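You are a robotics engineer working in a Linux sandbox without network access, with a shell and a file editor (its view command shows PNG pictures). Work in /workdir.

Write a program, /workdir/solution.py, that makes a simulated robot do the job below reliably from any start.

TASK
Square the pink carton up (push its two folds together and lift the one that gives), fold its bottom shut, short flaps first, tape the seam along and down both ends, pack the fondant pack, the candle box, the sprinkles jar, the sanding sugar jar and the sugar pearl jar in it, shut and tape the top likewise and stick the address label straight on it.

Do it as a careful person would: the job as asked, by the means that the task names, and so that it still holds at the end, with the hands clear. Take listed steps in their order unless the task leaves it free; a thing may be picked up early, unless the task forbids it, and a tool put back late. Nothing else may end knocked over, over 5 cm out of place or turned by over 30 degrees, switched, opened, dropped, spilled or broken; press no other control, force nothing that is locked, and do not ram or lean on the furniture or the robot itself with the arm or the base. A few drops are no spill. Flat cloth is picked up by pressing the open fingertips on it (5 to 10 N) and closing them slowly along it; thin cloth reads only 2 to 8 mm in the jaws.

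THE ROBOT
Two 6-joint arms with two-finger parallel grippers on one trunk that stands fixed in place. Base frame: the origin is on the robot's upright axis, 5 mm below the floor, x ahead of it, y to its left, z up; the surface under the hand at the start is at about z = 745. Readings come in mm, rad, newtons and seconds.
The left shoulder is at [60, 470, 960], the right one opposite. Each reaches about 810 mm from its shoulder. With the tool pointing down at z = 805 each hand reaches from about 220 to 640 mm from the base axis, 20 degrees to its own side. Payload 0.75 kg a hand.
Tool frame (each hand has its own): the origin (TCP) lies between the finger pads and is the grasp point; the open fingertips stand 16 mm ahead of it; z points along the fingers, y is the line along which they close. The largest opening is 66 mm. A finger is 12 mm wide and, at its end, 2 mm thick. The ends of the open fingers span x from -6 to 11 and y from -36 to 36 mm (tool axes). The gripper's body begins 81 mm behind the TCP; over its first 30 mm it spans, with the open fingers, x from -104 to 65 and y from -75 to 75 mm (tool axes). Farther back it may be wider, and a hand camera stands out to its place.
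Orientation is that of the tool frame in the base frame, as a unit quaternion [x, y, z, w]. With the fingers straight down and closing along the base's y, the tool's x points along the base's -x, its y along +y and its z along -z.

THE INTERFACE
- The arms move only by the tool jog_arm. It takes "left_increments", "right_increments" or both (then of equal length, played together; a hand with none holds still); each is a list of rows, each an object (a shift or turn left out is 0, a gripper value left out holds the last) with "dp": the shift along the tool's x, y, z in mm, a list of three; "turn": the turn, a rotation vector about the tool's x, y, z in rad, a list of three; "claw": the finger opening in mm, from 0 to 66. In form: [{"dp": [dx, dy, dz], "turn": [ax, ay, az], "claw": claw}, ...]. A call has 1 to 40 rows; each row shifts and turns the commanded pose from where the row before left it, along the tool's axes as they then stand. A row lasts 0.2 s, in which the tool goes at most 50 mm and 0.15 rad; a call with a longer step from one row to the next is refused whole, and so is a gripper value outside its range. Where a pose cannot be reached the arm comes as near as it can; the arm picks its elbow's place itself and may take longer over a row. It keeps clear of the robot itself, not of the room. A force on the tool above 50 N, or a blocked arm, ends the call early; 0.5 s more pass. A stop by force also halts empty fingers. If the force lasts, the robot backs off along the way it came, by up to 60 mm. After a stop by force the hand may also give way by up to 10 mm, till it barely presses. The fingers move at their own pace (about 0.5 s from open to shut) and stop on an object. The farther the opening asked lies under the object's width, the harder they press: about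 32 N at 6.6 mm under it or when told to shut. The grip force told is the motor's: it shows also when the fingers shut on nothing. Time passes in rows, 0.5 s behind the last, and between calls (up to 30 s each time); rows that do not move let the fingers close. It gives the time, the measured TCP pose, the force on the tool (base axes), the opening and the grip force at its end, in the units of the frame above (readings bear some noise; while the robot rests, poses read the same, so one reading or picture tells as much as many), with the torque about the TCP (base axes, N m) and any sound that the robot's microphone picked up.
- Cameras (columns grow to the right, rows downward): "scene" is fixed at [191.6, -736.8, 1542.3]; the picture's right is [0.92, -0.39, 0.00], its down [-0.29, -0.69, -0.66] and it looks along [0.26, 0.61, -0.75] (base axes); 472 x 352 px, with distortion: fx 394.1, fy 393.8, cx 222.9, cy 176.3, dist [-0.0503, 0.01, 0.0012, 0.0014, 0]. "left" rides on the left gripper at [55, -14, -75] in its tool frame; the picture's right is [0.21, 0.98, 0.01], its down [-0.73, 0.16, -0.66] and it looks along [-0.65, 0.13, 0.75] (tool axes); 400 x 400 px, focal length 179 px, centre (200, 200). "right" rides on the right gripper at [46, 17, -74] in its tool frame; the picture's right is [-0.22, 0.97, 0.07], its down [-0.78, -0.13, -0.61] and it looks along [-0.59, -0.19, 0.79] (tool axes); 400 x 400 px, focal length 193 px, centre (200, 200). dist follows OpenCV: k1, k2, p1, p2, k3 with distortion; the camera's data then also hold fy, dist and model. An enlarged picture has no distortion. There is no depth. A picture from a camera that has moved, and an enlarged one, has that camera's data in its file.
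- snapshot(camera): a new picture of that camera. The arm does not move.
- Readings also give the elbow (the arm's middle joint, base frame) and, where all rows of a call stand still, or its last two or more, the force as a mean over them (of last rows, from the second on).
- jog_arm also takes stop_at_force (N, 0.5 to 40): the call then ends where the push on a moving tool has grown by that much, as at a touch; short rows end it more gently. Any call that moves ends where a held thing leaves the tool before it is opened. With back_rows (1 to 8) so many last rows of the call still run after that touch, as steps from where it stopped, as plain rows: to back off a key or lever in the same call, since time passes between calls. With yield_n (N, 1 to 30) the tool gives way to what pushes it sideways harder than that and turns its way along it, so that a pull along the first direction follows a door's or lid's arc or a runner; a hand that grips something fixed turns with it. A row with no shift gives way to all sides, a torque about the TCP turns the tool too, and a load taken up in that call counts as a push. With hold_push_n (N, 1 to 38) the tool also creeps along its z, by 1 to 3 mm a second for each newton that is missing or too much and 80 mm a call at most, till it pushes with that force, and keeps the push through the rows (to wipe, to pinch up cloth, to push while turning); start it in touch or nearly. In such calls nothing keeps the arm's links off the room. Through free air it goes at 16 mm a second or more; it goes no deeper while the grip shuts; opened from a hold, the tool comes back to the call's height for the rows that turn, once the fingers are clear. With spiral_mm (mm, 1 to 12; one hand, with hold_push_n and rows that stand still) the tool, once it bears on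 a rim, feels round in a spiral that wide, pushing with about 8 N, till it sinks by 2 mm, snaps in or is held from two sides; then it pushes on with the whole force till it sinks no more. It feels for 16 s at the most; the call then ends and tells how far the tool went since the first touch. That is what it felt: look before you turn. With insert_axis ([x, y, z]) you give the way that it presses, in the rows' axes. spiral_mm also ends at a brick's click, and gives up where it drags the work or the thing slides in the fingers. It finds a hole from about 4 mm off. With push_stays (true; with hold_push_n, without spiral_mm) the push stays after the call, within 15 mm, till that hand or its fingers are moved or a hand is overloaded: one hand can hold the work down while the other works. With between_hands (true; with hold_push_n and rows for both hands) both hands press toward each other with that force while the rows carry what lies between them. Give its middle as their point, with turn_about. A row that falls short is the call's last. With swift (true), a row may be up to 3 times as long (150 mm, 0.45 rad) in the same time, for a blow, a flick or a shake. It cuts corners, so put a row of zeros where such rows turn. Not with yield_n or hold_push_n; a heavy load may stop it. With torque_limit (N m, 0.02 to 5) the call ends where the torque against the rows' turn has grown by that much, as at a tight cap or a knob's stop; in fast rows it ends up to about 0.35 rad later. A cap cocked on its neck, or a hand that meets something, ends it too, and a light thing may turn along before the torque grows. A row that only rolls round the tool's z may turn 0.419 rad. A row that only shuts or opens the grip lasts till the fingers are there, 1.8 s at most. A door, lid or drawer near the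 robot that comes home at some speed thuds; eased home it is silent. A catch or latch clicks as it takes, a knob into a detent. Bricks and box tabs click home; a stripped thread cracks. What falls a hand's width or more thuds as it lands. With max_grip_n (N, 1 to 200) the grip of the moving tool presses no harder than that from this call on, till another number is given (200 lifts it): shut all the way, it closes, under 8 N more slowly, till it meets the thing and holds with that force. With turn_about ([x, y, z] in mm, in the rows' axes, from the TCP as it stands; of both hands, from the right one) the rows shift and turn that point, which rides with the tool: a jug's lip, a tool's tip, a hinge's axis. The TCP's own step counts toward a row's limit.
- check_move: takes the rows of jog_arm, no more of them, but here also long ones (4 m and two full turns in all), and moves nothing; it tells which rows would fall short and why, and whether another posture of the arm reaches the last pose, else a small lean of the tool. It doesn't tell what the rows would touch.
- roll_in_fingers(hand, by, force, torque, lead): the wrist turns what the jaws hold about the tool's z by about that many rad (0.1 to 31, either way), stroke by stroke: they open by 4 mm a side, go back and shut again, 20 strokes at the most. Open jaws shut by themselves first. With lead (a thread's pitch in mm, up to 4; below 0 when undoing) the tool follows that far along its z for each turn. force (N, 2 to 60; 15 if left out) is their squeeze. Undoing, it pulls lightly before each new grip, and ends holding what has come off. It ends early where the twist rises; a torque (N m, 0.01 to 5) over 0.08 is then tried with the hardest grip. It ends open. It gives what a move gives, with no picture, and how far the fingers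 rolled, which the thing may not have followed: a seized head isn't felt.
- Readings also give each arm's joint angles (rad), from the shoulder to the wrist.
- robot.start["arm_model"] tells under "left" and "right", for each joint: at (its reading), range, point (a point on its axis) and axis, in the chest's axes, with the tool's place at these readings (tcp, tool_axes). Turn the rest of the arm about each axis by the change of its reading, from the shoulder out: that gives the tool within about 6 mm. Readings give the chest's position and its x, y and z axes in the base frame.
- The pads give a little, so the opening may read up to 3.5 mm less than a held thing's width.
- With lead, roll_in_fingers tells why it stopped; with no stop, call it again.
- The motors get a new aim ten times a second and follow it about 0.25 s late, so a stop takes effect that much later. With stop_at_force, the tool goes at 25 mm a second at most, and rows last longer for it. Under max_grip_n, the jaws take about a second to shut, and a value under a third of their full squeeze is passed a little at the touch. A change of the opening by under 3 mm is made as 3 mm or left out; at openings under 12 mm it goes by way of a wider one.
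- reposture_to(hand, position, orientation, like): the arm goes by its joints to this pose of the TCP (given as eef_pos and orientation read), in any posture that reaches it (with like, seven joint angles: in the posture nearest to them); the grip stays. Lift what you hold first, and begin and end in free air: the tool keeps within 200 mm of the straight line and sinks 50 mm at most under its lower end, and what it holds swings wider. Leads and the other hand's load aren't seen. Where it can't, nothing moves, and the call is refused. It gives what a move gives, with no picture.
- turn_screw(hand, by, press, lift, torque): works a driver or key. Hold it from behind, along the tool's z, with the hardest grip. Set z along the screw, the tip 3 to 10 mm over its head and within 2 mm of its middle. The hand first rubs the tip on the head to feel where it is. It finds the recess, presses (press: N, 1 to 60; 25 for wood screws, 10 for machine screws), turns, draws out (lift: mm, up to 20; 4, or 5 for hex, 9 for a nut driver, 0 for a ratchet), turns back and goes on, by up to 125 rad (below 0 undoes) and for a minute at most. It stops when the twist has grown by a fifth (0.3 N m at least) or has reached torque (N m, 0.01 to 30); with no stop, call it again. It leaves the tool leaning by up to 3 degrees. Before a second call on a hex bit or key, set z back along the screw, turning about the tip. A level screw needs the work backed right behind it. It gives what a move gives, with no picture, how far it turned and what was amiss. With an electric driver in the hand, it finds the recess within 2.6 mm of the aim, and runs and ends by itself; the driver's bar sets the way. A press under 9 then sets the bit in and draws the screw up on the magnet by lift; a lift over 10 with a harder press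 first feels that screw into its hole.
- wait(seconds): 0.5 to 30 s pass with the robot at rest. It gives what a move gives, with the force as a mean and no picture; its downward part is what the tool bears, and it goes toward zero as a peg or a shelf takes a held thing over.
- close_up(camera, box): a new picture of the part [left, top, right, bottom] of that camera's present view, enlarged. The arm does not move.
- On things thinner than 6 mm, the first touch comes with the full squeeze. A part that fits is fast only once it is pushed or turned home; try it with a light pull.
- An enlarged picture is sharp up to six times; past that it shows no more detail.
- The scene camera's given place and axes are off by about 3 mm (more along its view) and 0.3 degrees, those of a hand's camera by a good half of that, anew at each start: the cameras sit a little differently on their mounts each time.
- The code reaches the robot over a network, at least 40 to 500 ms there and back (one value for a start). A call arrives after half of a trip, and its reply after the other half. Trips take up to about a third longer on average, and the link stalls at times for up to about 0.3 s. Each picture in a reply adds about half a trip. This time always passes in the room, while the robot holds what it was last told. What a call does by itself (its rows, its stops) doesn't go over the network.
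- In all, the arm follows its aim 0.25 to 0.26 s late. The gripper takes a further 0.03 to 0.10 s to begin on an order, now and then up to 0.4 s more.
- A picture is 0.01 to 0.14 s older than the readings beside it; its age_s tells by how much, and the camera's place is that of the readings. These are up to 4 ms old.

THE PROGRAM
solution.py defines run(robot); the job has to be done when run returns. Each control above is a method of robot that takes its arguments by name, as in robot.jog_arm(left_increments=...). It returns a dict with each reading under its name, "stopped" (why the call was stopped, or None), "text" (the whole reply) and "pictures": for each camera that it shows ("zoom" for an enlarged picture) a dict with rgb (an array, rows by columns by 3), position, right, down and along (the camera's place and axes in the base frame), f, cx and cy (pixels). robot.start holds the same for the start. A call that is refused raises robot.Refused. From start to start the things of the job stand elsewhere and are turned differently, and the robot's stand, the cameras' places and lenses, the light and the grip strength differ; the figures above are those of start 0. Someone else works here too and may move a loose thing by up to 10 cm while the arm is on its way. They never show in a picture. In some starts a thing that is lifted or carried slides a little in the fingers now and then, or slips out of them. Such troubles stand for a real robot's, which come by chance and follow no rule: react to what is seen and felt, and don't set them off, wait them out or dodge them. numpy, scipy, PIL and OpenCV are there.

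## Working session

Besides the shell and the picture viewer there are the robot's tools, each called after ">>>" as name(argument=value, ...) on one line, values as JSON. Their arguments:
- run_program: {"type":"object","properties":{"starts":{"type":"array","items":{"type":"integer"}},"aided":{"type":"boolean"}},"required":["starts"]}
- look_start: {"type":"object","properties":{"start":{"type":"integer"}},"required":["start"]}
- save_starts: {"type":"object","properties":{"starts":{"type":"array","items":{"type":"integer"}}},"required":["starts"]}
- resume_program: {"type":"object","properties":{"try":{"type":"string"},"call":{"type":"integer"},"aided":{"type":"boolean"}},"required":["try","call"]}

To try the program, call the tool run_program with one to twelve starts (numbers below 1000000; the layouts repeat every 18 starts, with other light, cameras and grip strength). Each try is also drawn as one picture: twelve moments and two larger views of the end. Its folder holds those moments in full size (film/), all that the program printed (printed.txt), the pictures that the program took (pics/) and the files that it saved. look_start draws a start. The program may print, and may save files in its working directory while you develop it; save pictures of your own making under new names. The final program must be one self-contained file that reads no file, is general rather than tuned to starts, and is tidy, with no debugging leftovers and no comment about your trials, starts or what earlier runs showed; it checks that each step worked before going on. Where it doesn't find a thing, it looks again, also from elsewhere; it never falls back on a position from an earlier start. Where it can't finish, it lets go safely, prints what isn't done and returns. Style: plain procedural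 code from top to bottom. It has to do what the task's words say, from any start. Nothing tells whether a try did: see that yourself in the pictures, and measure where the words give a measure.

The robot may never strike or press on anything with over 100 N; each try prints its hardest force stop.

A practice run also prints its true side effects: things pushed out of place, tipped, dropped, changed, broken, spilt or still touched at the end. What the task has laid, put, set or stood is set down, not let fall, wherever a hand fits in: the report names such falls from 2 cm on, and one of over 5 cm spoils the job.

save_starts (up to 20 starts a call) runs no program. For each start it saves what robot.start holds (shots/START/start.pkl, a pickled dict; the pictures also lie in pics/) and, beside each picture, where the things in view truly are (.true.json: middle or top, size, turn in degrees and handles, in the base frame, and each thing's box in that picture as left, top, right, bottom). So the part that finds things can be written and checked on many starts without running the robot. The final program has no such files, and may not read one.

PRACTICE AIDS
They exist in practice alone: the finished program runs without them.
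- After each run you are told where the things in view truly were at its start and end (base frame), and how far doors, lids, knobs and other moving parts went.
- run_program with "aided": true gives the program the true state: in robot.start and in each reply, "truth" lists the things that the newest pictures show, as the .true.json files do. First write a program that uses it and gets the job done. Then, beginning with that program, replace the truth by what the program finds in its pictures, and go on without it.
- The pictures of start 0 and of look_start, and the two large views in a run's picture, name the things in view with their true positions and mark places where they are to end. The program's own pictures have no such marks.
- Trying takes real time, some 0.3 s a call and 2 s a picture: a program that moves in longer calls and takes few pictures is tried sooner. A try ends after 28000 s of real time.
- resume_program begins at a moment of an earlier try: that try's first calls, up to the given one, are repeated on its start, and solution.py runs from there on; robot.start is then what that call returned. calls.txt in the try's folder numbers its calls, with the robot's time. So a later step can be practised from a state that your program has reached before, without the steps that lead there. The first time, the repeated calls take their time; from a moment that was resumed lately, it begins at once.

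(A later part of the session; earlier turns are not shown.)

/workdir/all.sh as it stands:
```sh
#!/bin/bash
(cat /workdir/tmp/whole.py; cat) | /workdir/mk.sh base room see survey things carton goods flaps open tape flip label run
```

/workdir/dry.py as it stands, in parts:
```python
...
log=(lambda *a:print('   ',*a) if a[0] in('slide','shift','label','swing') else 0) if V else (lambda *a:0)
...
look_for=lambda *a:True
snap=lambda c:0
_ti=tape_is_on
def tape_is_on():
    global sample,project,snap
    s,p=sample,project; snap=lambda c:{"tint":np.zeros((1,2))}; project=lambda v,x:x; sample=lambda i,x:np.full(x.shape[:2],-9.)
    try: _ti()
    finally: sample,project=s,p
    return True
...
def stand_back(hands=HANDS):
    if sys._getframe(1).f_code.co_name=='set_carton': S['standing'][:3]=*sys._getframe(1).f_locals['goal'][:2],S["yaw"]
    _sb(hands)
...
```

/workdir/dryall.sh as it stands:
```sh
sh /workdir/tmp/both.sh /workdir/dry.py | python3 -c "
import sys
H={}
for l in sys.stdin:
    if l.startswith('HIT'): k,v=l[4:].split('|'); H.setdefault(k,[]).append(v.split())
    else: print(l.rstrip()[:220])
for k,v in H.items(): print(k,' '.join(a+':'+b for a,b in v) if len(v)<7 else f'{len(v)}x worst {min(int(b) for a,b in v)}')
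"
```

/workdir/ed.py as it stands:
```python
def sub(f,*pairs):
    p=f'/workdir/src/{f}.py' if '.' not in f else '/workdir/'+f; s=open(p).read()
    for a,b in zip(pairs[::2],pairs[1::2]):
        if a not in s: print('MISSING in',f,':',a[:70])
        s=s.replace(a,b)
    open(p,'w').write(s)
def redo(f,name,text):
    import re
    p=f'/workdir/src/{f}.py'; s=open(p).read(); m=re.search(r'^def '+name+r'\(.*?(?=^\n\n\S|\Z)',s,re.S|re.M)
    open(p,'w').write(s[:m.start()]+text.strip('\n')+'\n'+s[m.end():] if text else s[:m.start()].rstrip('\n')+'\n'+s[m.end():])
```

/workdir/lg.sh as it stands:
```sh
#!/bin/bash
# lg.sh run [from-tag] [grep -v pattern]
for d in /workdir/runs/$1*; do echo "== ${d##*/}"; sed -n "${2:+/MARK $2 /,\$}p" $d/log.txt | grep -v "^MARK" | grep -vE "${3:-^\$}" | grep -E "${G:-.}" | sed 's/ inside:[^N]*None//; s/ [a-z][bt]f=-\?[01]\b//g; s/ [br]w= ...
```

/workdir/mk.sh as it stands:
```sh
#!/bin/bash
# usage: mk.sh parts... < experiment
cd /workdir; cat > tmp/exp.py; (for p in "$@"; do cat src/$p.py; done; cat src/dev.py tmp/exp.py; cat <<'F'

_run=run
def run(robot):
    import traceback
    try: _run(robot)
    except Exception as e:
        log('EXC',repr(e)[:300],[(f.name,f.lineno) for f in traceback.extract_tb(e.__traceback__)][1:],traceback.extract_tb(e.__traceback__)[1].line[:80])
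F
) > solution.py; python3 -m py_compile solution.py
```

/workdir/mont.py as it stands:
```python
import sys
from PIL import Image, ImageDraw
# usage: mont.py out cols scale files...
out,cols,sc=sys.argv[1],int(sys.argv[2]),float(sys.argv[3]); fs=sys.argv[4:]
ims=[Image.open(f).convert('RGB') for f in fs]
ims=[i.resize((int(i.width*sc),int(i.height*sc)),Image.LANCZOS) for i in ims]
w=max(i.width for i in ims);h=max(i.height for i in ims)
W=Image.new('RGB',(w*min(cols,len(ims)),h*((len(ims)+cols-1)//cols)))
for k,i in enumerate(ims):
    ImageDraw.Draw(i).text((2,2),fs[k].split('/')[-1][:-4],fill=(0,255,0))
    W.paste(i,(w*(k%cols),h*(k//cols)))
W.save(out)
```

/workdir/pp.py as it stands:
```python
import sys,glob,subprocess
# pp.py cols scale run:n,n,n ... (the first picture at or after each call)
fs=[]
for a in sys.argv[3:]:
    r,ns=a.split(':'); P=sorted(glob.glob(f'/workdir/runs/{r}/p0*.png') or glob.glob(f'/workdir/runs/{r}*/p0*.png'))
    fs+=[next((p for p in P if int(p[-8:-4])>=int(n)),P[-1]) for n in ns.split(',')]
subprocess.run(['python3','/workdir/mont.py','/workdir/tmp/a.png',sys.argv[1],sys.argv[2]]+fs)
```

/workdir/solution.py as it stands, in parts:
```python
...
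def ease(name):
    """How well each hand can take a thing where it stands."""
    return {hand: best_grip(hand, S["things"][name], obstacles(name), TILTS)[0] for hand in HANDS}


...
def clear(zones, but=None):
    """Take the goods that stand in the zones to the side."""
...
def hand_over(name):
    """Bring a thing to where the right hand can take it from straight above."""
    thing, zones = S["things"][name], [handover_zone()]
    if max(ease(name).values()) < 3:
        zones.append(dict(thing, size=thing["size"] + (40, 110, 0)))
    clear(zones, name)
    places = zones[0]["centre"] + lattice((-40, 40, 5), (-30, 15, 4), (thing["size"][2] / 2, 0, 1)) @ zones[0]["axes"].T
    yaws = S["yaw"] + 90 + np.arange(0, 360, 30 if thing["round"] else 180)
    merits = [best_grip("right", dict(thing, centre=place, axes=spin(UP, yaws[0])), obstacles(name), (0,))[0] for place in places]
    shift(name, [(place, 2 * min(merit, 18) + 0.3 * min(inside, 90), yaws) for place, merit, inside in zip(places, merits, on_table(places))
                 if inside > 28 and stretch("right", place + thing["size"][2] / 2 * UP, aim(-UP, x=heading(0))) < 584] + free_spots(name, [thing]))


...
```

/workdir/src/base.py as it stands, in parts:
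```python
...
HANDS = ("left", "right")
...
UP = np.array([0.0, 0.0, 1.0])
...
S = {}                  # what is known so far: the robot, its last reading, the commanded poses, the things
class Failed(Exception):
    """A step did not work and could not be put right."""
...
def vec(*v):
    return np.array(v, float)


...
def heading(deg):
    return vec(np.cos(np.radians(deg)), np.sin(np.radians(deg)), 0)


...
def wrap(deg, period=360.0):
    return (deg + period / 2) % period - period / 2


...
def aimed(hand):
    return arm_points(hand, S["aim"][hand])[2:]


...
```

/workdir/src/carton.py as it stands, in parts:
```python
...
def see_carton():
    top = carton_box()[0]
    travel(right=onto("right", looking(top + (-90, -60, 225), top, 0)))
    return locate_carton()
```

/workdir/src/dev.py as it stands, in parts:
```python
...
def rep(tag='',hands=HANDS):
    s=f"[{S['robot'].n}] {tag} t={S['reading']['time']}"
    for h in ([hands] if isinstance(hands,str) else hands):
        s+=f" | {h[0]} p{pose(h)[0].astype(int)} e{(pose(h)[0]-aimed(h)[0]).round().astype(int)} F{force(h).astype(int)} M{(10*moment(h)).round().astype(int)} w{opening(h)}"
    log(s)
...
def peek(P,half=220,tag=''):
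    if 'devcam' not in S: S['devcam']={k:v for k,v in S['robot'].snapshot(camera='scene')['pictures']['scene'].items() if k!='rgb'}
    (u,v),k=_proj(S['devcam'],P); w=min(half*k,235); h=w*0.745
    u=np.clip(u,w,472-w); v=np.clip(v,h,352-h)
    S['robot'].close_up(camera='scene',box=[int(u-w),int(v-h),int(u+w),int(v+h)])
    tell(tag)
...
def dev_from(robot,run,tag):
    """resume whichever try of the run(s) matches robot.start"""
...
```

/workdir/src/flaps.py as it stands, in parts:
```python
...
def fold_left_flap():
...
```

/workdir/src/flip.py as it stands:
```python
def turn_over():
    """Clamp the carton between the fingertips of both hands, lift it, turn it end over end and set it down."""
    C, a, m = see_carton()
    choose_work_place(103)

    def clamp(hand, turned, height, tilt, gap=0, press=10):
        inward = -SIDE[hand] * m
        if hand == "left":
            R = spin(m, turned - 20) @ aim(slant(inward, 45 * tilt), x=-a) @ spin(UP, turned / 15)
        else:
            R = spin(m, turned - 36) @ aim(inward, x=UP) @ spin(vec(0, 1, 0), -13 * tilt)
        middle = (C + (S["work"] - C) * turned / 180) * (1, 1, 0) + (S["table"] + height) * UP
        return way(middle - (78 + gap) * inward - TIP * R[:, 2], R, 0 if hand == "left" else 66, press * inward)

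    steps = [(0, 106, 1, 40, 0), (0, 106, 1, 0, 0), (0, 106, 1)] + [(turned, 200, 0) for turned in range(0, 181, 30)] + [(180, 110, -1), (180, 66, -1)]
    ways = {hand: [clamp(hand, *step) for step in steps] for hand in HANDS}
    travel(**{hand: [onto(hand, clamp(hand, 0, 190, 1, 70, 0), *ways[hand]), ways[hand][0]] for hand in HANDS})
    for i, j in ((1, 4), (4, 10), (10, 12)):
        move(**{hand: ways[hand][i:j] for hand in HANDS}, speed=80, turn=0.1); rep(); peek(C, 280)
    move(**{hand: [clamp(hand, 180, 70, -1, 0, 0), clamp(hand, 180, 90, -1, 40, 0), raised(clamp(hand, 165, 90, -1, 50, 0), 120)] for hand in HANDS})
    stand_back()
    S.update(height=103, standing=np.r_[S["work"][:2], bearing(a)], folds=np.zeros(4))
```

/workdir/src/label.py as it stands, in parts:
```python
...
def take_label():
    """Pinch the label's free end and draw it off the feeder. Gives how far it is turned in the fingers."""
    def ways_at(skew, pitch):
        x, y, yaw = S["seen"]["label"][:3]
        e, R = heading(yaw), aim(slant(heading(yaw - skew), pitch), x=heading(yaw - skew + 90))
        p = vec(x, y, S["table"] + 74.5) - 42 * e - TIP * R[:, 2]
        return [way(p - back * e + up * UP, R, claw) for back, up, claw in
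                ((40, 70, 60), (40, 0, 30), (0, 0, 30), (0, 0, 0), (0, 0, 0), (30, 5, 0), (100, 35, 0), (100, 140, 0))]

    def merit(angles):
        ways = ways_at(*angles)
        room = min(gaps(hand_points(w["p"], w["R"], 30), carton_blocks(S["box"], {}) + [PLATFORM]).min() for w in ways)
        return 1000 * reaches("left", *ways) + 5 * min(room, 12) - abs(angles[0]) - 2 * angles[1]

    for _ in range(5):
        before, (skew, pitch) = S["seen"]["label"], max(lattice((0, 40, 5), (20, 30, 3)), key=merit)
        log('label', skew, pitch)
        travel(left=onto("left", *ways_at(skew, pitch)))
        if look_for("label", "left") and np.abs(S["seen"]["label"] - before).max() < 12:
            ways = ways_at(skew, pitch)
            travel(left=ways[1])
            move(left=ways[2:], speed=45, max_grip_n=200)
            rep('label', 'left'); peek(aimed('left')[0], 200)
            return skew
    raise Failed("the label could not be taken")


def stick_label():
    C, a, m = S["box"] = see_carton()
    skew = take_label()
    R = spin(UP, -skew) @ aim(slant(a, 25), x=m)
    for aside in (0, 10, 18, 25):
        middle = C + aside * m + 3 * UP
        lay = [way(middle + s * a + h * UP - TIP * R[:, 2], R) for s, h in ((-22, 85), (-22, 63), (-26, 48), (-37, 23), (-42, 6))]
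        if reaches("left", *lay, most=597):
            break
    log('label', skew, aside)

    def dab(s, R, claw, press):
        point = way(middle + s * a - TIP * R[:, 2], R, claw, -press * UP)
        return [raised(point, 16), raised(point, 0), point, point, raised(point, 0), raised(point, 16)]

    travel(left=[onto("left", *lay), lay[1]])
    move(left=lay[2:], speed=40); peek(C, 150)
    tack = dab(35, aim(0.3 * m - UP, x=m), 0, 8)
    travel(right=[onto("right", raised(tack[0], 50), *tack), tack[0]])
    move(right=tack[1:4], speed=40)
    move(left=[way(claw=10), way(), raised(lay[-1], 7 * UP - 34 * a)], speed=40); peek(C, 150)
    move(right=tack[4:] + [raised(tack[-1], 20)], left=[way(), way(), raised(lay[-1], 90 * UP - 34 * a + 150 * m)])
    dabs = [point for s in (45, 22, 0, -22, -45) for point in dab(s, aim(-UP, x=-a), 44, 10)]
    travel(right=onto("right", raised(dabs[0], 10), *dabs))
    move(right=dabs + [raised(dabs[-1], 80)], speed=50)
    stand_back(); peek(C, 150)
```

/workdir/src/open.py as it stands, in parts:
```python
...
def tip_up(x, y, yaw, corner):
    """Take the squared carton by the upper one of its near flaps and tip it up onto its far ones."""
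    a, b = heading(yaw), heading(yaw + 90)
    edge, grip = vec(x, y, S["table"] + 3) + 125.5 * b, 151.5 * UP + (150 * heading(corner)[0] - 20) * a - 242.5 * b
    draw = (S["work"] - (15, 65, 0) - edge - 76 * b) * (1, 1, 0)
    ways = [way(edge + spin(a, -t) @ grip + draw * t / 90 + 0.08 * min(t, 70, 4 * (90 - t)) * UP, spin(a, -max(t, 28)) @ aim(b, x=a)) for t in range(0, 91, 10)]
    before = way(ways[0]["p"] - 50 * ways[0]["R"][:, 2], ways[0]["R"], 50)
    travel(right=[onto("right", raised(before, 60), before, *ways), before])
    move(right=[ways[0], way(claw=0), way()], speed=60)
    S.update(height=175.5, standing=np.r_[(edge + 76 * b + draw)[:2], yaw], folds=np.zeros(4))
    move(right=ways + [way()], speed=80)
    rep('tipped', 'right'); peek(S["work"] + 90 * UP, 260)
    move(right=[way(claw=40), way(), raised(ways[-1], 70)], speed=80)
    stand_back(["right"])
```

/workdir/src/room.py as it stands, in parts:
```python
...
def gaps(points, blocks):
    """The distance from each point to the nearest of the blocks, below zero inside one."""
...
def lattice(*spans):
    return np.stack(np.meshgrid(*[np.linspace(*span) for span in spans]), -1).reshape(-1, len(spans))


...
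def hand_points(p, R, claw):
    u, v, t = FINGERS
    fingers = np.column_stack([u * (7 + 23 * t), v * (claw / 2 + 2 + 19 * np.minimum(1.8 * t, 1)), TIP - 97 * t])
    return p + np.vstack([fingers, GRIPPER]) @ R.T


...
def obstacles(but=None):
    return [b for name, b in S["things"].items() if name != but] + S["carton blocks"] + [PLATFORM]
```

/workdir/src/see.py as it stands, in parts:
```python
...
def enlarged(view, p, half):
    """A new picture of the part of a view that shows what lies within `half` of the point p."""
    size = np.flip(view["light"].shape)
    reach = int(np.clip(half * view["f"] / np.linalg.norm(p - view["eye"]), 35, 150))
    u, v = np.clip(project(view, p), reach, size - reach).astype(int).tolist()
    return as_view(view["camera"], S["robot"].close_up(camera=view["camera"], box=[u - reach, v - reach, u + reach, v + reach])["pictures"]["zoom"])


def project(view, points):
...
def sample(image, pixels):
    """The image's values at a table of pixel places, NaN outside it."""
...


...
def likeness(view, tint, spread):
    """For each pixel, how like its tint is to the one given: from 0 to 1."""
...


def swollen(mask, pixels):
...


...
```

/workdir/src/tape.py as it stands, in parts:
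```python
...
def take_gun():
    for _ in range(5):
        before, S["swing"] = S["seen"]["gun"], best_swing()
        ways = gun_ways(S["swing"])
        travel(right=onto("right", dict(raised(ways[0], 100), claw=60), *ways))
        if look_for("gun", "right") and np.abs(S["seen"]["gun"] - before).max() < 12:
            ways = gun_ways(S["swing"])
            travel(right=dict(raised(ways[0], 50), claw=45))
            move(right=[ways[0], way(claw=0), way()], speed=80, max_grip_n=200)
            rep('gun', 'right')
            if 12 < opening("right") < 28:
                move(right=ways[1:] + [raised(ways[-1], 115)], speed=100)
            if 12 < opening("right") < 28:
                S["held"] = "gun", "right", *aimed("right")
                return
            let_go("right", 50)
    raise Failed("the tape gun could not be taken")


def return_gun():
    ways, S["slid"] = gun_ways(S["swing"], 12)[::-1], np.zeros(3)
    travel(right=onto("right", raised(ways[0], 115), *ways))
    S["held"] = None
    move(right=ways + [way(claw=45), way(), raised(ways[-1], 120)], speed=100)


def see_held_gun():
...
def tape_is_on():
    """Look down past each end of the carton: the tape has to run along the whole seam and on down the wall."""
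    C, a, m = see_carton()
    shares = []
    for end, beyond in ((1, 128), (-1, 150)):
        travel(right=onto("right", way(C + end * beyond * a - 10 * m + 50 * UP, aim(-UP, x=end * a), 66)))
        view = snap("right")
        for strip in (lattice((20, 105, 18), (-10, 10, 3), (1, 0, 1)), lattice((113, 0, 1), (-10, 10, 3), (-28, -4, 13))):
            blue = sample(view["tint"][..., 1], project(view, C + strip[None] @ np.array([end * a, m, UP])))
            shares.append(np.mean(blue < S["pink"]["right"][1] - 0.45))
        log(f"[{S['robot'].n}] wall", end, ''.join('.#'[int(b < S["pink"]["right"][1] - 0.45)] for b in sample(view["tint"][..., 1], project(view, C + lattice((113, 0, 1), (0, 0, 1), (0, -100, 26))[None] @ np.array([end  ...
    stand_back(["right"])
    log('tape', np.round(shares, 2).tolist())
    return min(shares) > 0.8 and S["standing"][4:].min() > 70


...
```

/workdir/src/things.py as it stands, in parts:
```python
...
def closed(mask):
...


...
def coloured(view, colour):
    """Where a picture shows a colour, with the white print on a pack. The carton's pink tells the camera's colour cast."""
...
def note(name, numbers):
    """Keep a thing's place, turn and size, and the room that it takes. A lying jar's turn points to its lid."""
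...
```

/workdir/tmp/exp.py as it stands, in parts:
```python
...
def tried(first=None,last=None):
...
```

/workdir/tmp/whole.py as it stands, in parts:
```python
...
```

```bash
cd /workdir && cat > tmp/e.py <<'E'
from ed import *
sub('flip','''-13 * tilt)''','''-pitch * tilt)''','''    ways = {hand: [clamp(hand, *step) for step in steps] for hand in HANDS}
''','''    for pitch in (13, 19, 25, 31):
        ways = {hand: [clamp(hand, *step) for step in steps] for hand in HANDS}
        if min(gaps(hand_points(w["p"], w["R"], 66), obstacles()).min() for w in ways["right"][:3]) > 6:
            break
''','''folds=np.zeros(4))
''','''folds=np.zeros(4))
    see_carton()
    if S["standing"][4:].max() > 45:
        raise Failed("the carton's open end is not up")
''')
sub('label','''    stand_back(); peek(C, 150)
''','''    stand_back(); peek(C, 150)
    check_label()
    stand_back()


def check_label():
    C, a, m = see_carton()
    view = enlarged(snap("right"), C, 140)
    top = C + lattice((-108, 108, 217), (-74, 74, 149), (1, 0, 1)).reshape(149, 217, 3) @ np.array([a, m, UP])
    white = ~swollen(~(sample(coloured(view, "white"), project(view, top)) > 0.5), 1)
    patches = cv2.findContours(closed(white), cv2.RETR_EXTERNAL, cv2.CHAIN_APPROX_SIMPLE)[0]
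    middle, size, turn = cv2.minAreaRect(max(patches, key=cv2.contourArea)) if patches else (0, (0, 0), 0)
    log('label at', np.round(middle) - (108, 74), np.round(size), wrap(turn, 90))
    if min(size) < 60 or abs(wrap(turn, 90)) > 6:
        raise Failed("the label does not sit straight on the carton")
''',"rep('label', 'left'); peek(aimed('left')[0], 200)","rep('label', 'left'); snap('left'); snap('right')")
E
PYTHONPATH=. python3 tmp/e.py; ./all.sh <<'E'
def run(robot):
    dev_from(robot,'127_start7','ttape'); S['held']=None
    log(tape_is_on()); S["folds"] = vec(90, 70, 90, 70); fold_left_flap()
    tried('ttape')
E
sed -i 's/^snap=lambda c:0/snap=check_label=lambda *c:0/' dry.py; sh dryall.sh 2>&1 | grep -v platform | cut -c1-200
```

```text
10 WORK [ 355. -165.  744.] -10.5
btape:hold_seam l carton  18x worst 0
ttape:hold_seam l carton  18x worst 0
pack:pick l label  1:-8
pack:pick l red jar  3:-7 8:-7
pack:pick l white jar  7:-7
splay:splay l q5  10:-1
pack:pick r carton  11:-2
pack:put l blue jar  16:0
```

>>> resume_program(try="127_start7", call=700, aided=true)

```text
start 7: the program ran to its end; ended at 1586 s after 353 calls; force stops 0; side effects: none; picture: runs/130_start7/film.png
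truly, at the start (base frame, mm): pink carton middle [411.0, -173.0, 744.0], turned -92.0 degrees; fondant pack middle [413.0, 122.0, 758.0], turned -153.0 degrees; pink carton inside top [367.0, -172.0, 820.0], turned -92.0 degrees; candle box middle [309.0, 223.0, 754.0], turned 11.0 degrees; sprinkles jar middle [503.0, 12.0, 779.0], turned -62.0 degrees; sanding sugar jar middle [394.0, 273.0, 779.0], turned 174.0 degrees; sugar pearl jar middle [382.0, 28.0, 779.0], turned -52.0 degrees; address label middle [533.0, 121.0, 817.0], turned -92.0 degrees; pink carton left wall middle [412.0, -138.0, 750.0], turned to 2.0 degrees (shut 90.0, open 0.0); pink carton left bottom flap middle [327.0, -135.0, 750.0], turned to 0.0 degrees (shut 90.0, open 0.0); pink carton front bottom flap middle [322.0, -170.0, 744.0], turned to 0.0 degrees (shut 90.0, open 0.0); pink carton left top flap middle [497.0, -141.0, 750.0], turned to 0.0 degrees (shut 90.0, open 0.0); pink carton front top flap middle [500.0, -176.0, 744.0], turned to 0.0 degrees (shut 90.0, open 0.0); pink carton back wall middle [406.0, -323.0, 753.0], turned to 178.0 degrees (shut 90.0, open 0.0); pink carton back bottom flap middle [317.0, -320.0, 753.0], turned to 0.0 degrees (shut 90.0, open 0.0); pink carton back top flap middle [495.0, -326.0, 753.0], turned to 0.0 degrees (shut 90.0, open 0.0)
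truly, at the end (base frame, mm): pink carton middle [400.0, -245.0, 794.0], turned 164.0 degrees; address label middle [533.0, 121.0, 817.0], turned -92.0 degrees; pink carton front top flap middle [410.0, -209.0, 845.0], turned to 90.2 degrees (shut 90.0, open 0.0); pink carton right top flap middle [349.0, -150.0, 841.0], turned to 90.0 degrees (shut 90.0, open 0.0); pink carton back top flap middle [429.0, -134.0, 845.0], turned to 90.3 degrees (shut 90.0, open 0.0); label feeder middle [559.0, 120.0, 779.0], turned -92.0 degrees; pink carton back wall middle [440.0, -97.0, 794.0], turned to 91.2 degrees (shut 90.0, open 0.0); pink carton right wall middle [312.0, -140.0, 794.0], turned to 88.8 degrees (shut 90.0, open 0.0); pink carton left top flap middle [490.0, -192.0, 841.0], turned to 90.0 degrees (shut 90.0, open 0.0); pink carton left wall middle [527.0, -202.0, 794.0], turned to 88.8 degrees (shut 90.0, open 0.0); blue tape gun middle [519.0, -563.0, 771.0], turned -11.0 degrees
truly, parts that move: pink carton left wall turns from 90 (shut) to 0 (open) degrees: 2 at the start, 2 to 135 on the way, 88.8 at the end; pink carton left bottom flap turns from 90 (shut) to 0 (open) degrees: 0 at the start, -0.3 to 103.7 on the way, 89.7 at the end; pink carton front bottom flap turns from 90 (shut) to 0 (open) degrees: 0 at the start, -1.4 to 90.3 on the way, 90 at the end; pink carton left top flap turns from 90 (shut) to 0 (open) degrees: 0 at the start, -94.3 to 102.6 on the way, 90 at the end; pink carton front top flap turns from 90 (shut) to 0 (open) degrees: 0 at the start, -99 to 90.3 on the way, 90.2 at the end; pink carton back wall turns from 90 (shut) to 0 (open) degrees: 178 at the start, 45 to 178 on the way, 91.2 at the end; pink carton back bottom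 flap turns from 90 (shut) to 0 (open) degrees: 0 at the start, 0 to 90.3 on the way, 90 at the end; pink carton back top flap turns from 90 (shut) to 0 (open) degrees: 0 at the start, -114.5 to 90.3 on the way, 90.3 at the end
```

```bash
cd /workdir && W=150 ./lg.sh 130 "" "roller|TRUE|swing|restate"; V="red jar" python3 -W ignore dry.py 8 | cut -c1-150 | head -14
```

```text
== 130_start7
[704] carton [422 -172 -16 91 90 88 85 90] err [0.2 0.2 -0.1] 89 in 0.62 out 0.00 [100 90 96]
[706] wall 1 .#########################
[708] wall -1 ##########################
tape [0.22, 1.0, 1.0, 1.0]
False
[712] carton [422 -172 -16 91 84 90 84 93] err [-0 0.1 0.2] 89 in 0.60 out 0.00 [106 76 94]
[714] crease | l p[346 -122 859] e[2 1 -2] F[-3 9 9] w0.0 | r p[258 -381 1047] e[0 0 0] F[5 1 3] w65.5
[718] carton [423 -172 -16 90 90 79 87 92] err [0.7 0.1 0.1] 89 in 0.74 out 0.00 [23 68 84]
[723] carton [423 -172 -16 91 90 92 90 92] err [0.9 -0.2 -0.2] 89 in 0.67 out 0.03 [16 26 63]
[726] hold | l p[318 -122 836] e[2 2 -2] F[3 -10 12] w66.1 | r p[431 -171 863] e[-2 0 -2] F[-4 -2 18] w64.4
[732] carton [423 -172 -16 91 90 87 88 92] err [0.4 -0.1 0.1] 89 in 0.72 out 0.00 [35 76 77]
[736] seen gun [358 -563 -10] err [-3 0.9 0.5] sc 0.70 [0.2 0.1] gun 0.75 0.00
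[739] seen gun [362 -566 -13] err [1.2 -2.4 -2.7] sc 0.71 [0.2 0.2] gun 0.74 0.02
[741] gun | r p[404 -574 769] e[-1 1 3] F[0 2 11] w22.0
[744] held gun [2.7 5.7 -1.5] err [3.9 0.1 -3.4] 35
 [758] heard: rip
 [760] heard: snap, rip
 [764] heard: rip
[774] held gun [-4.3 5.3 4.3] err [4.1 -1.5 -3 ] 33
 [775] heard: rip, rip
 [781] heard: rip, rip, rip
 [802] heard: rip
 [804] heard: rip
 [806] heard: snap, rip
 [808] heard: snap
[817] carton [422 -172 -16 91 90 88 85 90] err [0.2 -0.3 0.2] 89 in 0.62 out 0.00 [100 94 100]
[819] wall 1 .#########################
[821] wall -1 .#########################
tape [0.22, 1.0, 1.0, 1.0]
[825] carton [422 -172 -16 91 84 91 84 92] err [-0.1 -0.2 0.2] 89 in 0.60 out 0.00 [105 68 94]
[827] crease | l p[349 -122 859] e[5 1 -2] F[-1 7 6] w0.0 | r p[255 -378 1047] e[-1 0 0] F[5 2 2] w66.1
[831] carton [423 -171 -16 91 90 78 86 92] err [1.1 0.6 -0.4] 89 in 0.74 out 0.00 [23 69 83]
[836] carton [424 -172 -17 91 90 92 90 91] err [1.4 0.3 -0.8] 89 in 0.68 out 0.04 [15 21 58]
[839] hold | l p[317 -121 836] e[0 1 -2] F[0 -4 14] w66.1 | r p[432 -173 863] e[-2 -3 -2] F[-1 -2 19] w64.8
[845] carton [423 -172 -17 91 90 88 87 92] err [0.8 0.2 -0.5] 89 in 0.72 out 0.00 [29 76 80]
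[849] seen gun [378 -561 -11] err [-3.5 0.7 0.2] sc 0.67 [0.2 0.2] gun 0.73 0.00
[852] seen gun [378 -561 -11] err [-3.2 0.4 0.2] sc 0.70 [0.2 0.1] gun 0.76 0.00
[854] gun | r p[421 -568 764] e[-1 1 -2] F[1 0 6] w21.7
[857] held gun [1.2 0.5 1 ] err [3 1 -3.3] 32
 [869] heard: rip
 [871] heard: snap, rip
 [873] heard: rip
[881] held gun [-5.7 -0.8 8.8] err [5.1 -2.2 -3.1] 33
 [882] heard: rip, rip
 [889] heard: rip, rip, rip
 [906] heard: rip
 [910] heard: rip
 [914] heard: snap, rip
 [916] heard: snap
[925] carton [422 -172 -16 91 90 89 84 91] err [-0.1 -0.3 0.1] 89 in 0.62 out 0.00 [100 91 100]
[927] wall 1 ..########################
[929] wall -1 .#########################
tape [0.19, 0.95, 1.0, 1.0]
[933] carton [422 -172 -16 91 84 90 84 92] err [-0.1 -0.2 0.1] 89 in 0.60 out 0.00 [105 75 90]
[935] crease | l p[347 -122 859] e[3 0 -1] F[0 5 8] w0.0 | r p[256 -377 1048] e[-1 0 0] F[4 2 4] w65.5
[939] carton [423 -171 -16 91 90 79 87 93] err [1 0.1 -0.1] 89 in 0.74 out 0.00 [25 69 83]
[944] carton [424 -172 -17 91 90 92 90 90] err [1.4 -0.1 -0.6] 89 in 0.68 out 0.04 [9 23 65]
[947] hold | l p[317 -120 836] e[0 3 -2] F[0 -5 13] w66.1 | r p[430 -172 863] e[-4 -2 -2] F[-3 -3 22] w63.7
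[953] carton [423 -172 -16 90 90 88 87 92] err [0.6 -0.5 0.4] 89 in 0.72 out 0.00 [29 74 82]
[957] seen gun [397 -561 -8] err [-3 1.2 0.5] sc 0.68 [0.2 0.2] gun 0.71 0.00
[960] seen gun [403 -563 -11] err [2.5 -0.7 -2.3] sc 0.73 [0.1 0.2] gun 0.75 0.01
[962] gun | r p[445 -572 768] e[-2 0 2] F[2 0 11] w22.0
[965] held gun [2.5 4.7 0.3] err [3.6 1.4 -1.4] 34
 [976] heard: rip
 [980] heard: snap, rip
[998] held gun [-6 2.4 8.4] err [5.4 -2.6 -3 ] 34
 [999] heard: rip, rip
 [1005] heard: rip, rip, rip
 [1020] heard: rip
 [1026] heard: rip
 [1030] heard: snap
[1039] carton [422 -172 -16 91 90 89 84 90] err [0.1 -0.3 0.5] 89 in 0.62 out 0.00 [100 93 94]
[1041] wall 1 .#########################
[1043] wall -1 ##########################
tape [0.22, 1.0, 1.0, 1.0]
RETRY tape_end Failed('the tape does not run along the seam and down both ends')
END ttape Failed('the tape does not run along the seam and down both ends') [('tape_end', 1874)]
pre=747 anchor=780 cut=810 pre=860 anchor=888 cut=918 pre=969 anchor=1004 cut=1032 
    slide 23.0 16.0 [[518.0, -351.0, -98.0], [461.0, -326.0, -88.0], [405.0, -300.0, -79.0]]
    slide 23.0 16.0 [[518.0, -351.0, -98.0], [461.0, -326.0, -88.0], [405.0, -300.0, -79.0]]
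    shift blue jar left 38 [322.2 195.6 809.7]
    shift fondant pack left 37 [444.4 220.  773.9]
    shift red jar left 34 [395.6 171.1 811. ]
    slide 53.0 16.0 [[405.0, -300.0, -79.0], [405.0, -300.0, -79.0], [405.0, -300.0, -79.0]]
    swing 134.9304347277125 [  0. -50.   0.]
    shift candle box left 32 [566.7 195.6 764.9]
pack:pick l red jar -1 [ 33. 383.  46.] [-155. -215.  300.]
pack:pick l red jar -7 [ 29. 385.  33.] [-155. -215.  300.]
pack:pick l red jar -7 [ 29. 385.  33.] [-155. -215.  300.]
    shift fondant pack left 76 [312.9  -3.8 773.9]
    shift candle box left 86 [343.9  34.5 764.9]
    shift red jar left 86 [324.6  39.7 811. ]
```

```bash
cd /workdir && python3 pp.py 3 1.0 130_start7:706,708,815; for r in 7 9 12 13 14; do grep "seen gun" runs/127_start$r/log.txt | sed 's/ err.*//; s/  */ /g' | sed -n '1p;$p' | tr '\n' ' '; echo; done
```

```text
[178] seen gun [ 325. -562. -10.] [620] seen gun [ 341. -560. -11.] 
[158] seen gun [ 454. -449. -16.] [548] seen gun [ 463. -415. -35.] 
[159] seen gun [ 508. -525. -22.] [531] seen gun [ 522. -518. -24.] 
[179] seen gun [ 498. -608. 10.] [575] seen gun [ 501. -597. 9.] 
[166] seen gun [ 434. -560. 11.] [539] seen gun [ 445. -546. 9.] 
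```

View /workdir/tmp/a.png

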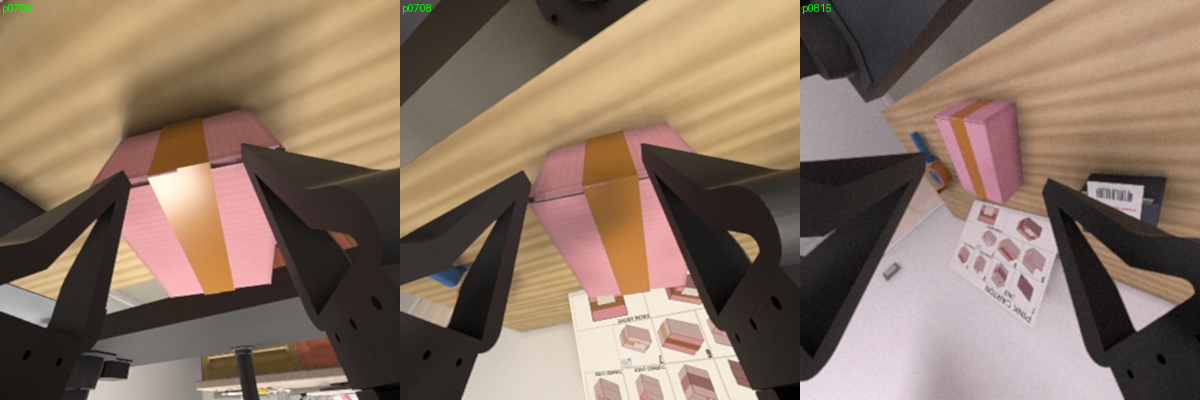

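```bash
cd /workdir && cat > tmp/e.py <<'E'
from ed import *
sub('tape','''            blue = sample(view["tint"][..., 1], project(view, C + strip[None] @ np.array([end * a, m, UP])))
            shares.append(np.mean(blue < S["pink"]["right"][1] - 0.45))
''','''            shares.append(np.mean(sample(bare, project(view, C + strip[None] @ np.array([end * a, m, UP]))) < 0.2))
''','''        view = snap("right")
        for strip''','''        view = snap("right")
        bare = likeness(view, S["pink"]["right"] + (0.1, 0), (0.2, 0.1))
        for strip''','''int(b < S["pink"]["right"][1] - 0.45)] for b in sample(view["tint"][..., 1],''','''int(b < 0.2)] for b in sample(bare,''','''def return_gun():
''','''def return_gun():
    """Lay the gun down where it first lay, unless it was moved since. It settles a little ahead of where it is let go."""
    home, swing = S.setdefault("gun home", (S["seen"]["gun"], S["swing"]))
    if np.linalg.norm((S["seen"]["gun"] - home)[:2]) < 45:
        S["swing"] = swing
        note("gun", home - np.r_[12 * heading(home[2] + 30), 0, 0, 0])
''')
sub('goods','''    if max(ease(name).values()) < 3:
        zones.append(dict(thing, size=thing["size"] + (40, 110, 0)))
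    clear(zones, name)
''','''    clear(zones, name)
    for margin in ((40, 110, 0), (120, 140, 0)):
        if max(ease(name).values()) < 3:
            clear(zones + [dict(thing, size=thing["size"] + margin)], name)
''')
sub('tape','and np.abs(S["seen"]["gun"] - before).max() < 12','and np.abs(S["seen"]["gun"] - before).max() < 16')
E
PYTHONPATH=. python3 tmp/e.py; echo "def run(robot): dev_begin(robot); tried()" | ./all.sh; sh dryall.sh 2>&1 | grep -v "platform\|hold_seam" | cut -c1-200
```

```text
0 EXC AttributeError("'Fake' object has no attribute 'Refused'") [('attempt', 2013)]
1 EXC AttributeError("'Fake' object has no attribute 'Refused'") [('attempt', 2013)]
2 EXC AttributeError("'Fake' object has no attribute 'Refused'") [('attempt', 2013)]
3 EXC AttributeError("'Fake' object has no attribute 'Refused'") [('attempt', 2013)]
4 EXC AttributeError("'Fake' object has no attribute 'Refused'") [('attempt', 2013)]
5 EXC AttributeError("'Fake' object has no attribute 'Refused'") [('attempt', 2013)]
6 EXC AttributeError("'Fake' object has no attribute 'Refused'") [('attempt', 2013)]
7 EXC AttributeError("'Fake' object has no attribute 'Refused'") [('attempt', 2013)]
8 EXC AttributeError("'Fake' object has no attribute 'Refused'") [('attempt', 2013)]
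9 EXC AttributeError("'Fake' object has no attribute 'Refused'") [('attempt', 2013)]
10 EXC AttributeError("'Fake' object has no attribute 'Refused'") [('attempt', 2013)]
10 WORK [ 395. -165.  744.] -15.0
11 EXC AttributeError("'Fake' object has no attribute 'Refused'") [('attempt', 2013)]
12 EXC AttributeError("'Fake' object has no attribute 'Refused'") [('attempt', 2013)]
13 EXC AttributeError("'Fake' object has no attribute 'Refused'") [('attempt', 2013)]
14 EXC AttributeError("'Fake' object has no attribute 'Refused'") [('attempt', 2013)]
15 EXC AttributeError("'Fake' object has no attribute 'Refused'") [('attempt', 2013)]
16 EXC AttributeError("'Fake' object has no attribute 'Refused'") [('attempt', 2013)]
17 EXC AttributeError("'Fake' object has no attribute 'Refused'") [('attempt', 2013)]
```

```bash
cd /workdir && ls && wc src/*.py && cat dry.py
```

```text
__pycache__
all.sh
dry.py
dryall.sh
ed.py
lg.sh
lgs.sh
mk.sh
mont.py
pics
pp.py
rec.py
runs
shots
show.sh
solution.py
src
start0
tmp
tools.py
tp.sh
vt.py
   380   2219  16025 src/base.py
   198   1039   7256 src/base_old.py
    89    587   4065 src/carton.py
   151    718  10027 src/dev.py
    19     59    865 src/dev0.py
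   238   1763  11851 src/flaps.py
    30    264   1731 src/flip.py
   229   1575  11307 src/goods.py
    71    475   3548 src/label.py
   197   1394  10347 src/open.py
    61    323   2389 src/room.py
    36    153   1231 src/run.py
   166   1116   8460 src/see.py
    92    727   5291 src/survey.py
   219   1603  11592 src/tape.py
   209   1498  11491 src/things.py
  2385  15513 117476 total
"""dry.py layouts : play all steps on an ideal robot with stubbed vision, watching clearances"""
import sys,os,pickle,shutil,traceback,warnings
d=f'/tmp/dry{os.getpid()}'; os.makedirs(d); os.chdir(d)
exec(open('/workdir/solution.py').read())
V=os.environ.get('V')
log=(lambda *a:print('   ',*a) if a[0] in('slide','shift','label','swing') else 0) if V else (lambda *a:0)
rp=restate=tips=rep=peek=mark=tell=gauge=lambda *a,**k:0
look_for=lambda *a:True
snap=check_label=lambda *c:0
_ti=tape_is_on
def tape_is_on():
    global sample,project,snap
    s,p=sample,project; snap=lambda c:{"tint":np.zeros((1,2))}; project=lambda v,x:x; sample=lambda i,x:np.full(x.shape[:2],-9.)
    try: _ti()
    finally: sample,project=s,p
    return True
class Fake:
    n=0
    def wait(s,**k): return S['reading']
def match_carton(shape,first,spread,cameras=0): return np.array(first,float),1
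_slide=slide
_sb=stand_back
def stand_back(hands=HANDS):
    if sys._getframe(1).f_code.co_name=='set_carton': S['standing'][:3]=*sys._getframe(1).f_locals['goal'][:2],S["yaw"]
    _sb(hands)
def survey(): pass
def see_held_gun(): S["slid"]=np.zeros(3); return True
def hand_blocks(p,R,w): return [block(p+R@c,R,s) for c,s in (((0,0,-96),(50,150,30)),((0,0,-150),(70,70,100)),((-85,0,-118),(52,42,44)),((52,0,-85),(26,60,30)),((0,0,-56),(40,w+42,50)),((0,0,-20),(24,w+32,24)),((0,0,3),(14,w+14,24)))]
def play(plan,options):
    st=[f.name for f in traceback.extract_stack()]; where=S['step']+':'+next(n for n in st[::-1] if n not in('play','move','travel','let_go','stand_back'))+('/back' if 'stand_back' in st else '')
    fr=sys._getframe(); name=None
    while fr:
        if fr.f_code.co_name in('pick','put'): name=fr.f_locals['name']
        fr=fr.f_back
    r=S['reading']=dict(S['reading']); passed={h:[S['command'][h]]+[ordered(h,*s[:2]) for s,_ in rows] for h,rows in plan.items()}
    for i in range(len(next(iter(plan.values())))):
        r['time']+=.2
        for h,rows in plan.items():
            q=rows[i][0][0]-S['offset'][h]; p,R=arm_points(h,q)[2:]
            r[h+'_eef_pos']=p-S['base'][h]; r[h+'_orientation']=Rotation.from_matrix(R).as_quat(); r[h+'_joint angles']=np.insert(q,2,0); Q[h]=arm_points(h,rows[i][0][0])
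            if rows[i][1] is not None: r[h+'_gripper_width']=rows[i][1] or (S['things'][name]['size'][1] if name else 20*('gun' in where))
            if abs(q[4])<.12: hit(where,h[0]+' q5',-1)
        P={h:hand_points(*Q[h][2:],opening(h)) for h in HANDS}
        for h in plan:
            pts=np.vstack([P[h],np.linspace(Q[h][0],Q[h][1],6)-35*UP])
            if h=='right' and opening(h)==20 and 'tape' in where: pts=np.vstack([pts,Q[h][2]+(ROLLER+GUN@GUN_AXES.T)@Q[h][3].T])
            for k,b in S['things'].items():
                if k==name or (k in('gun','handle','roller') and 'tape' in where) or (k=='label' and 'take_label' in where): continue
                hit(where,h[0]+' '+k,gaps(pts,[b]).min()-3)
            hit(where,h[0]+' table',P[h][42:,2].min()-S['table']-3)
            hit(where,h[0]+' platform',gaps(P[h],[block((0,0,783),np.eye(3),(356,1200,100))]).min()-10)
            if 'standing' in S and ('stand_back' in st or 'travel' in st):
                x,y,w=S['standing'][:3]; hit(where,h[0]+' carton',gaps(pts,carton_blocks((vec(x,y,S['table']+S['height']),heading(w),heading(w+90)),{} if 'shut' in where else dict(zip(FLAPS,S['standing'][4:])))).min()+4)
        hit(where,'hands',gaps(P['left'],hand_blocks(*Q['right'][2:],opening('right'))).min()-5)
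    r['time']+=1; S['heard']+='rip'
    return None,passed
GUN=np.array([vec(132,27,z)+54*heading(t) for t in range(0,360,20) for z in(-28,28)]+[vec(-60,0,0),vec(232,-33.5,0)])-(232,-33.5,0)
def hit(w,k,g):
    if g<0 and V and V in w+k: print(w,k,round(g),*[(Q[h][2]-S['work']).round() for h in HANDS])
    if g<0 and not(w=='pack:put' and 'carton' in k): H.setdefault(w,{})[k]=min(H.get(w,{}).get(k,0),round(g))
for st in map(int,sys.argv[1:]):
    S.clear(); S.update(pickle.load(open(f'/workdir/tmp/sv{st}.pkl','rb')),robot=Fake()); H={}; Q={h:arm_points(h,joints(h)) for h in HANDS}
    choose_work_place(175); [note(k,v) for k,v in S['seen'].items()]
    try: steps(None,os.environ.get('L'))
    except Exception as e: print(st,'EXC',repr(e)[:90],[(f.name,f.lineno) for f in traceback.extract_tb(e.__traceback__)][2:6])
    S['work'][0]<415 and print(st,'WORK',S['work'],S['yaw'])
    for w in H:
        for k,g in H[w].items(): print('HIT',w,k,'|',st,g)
shutil.rmtree(d)
```

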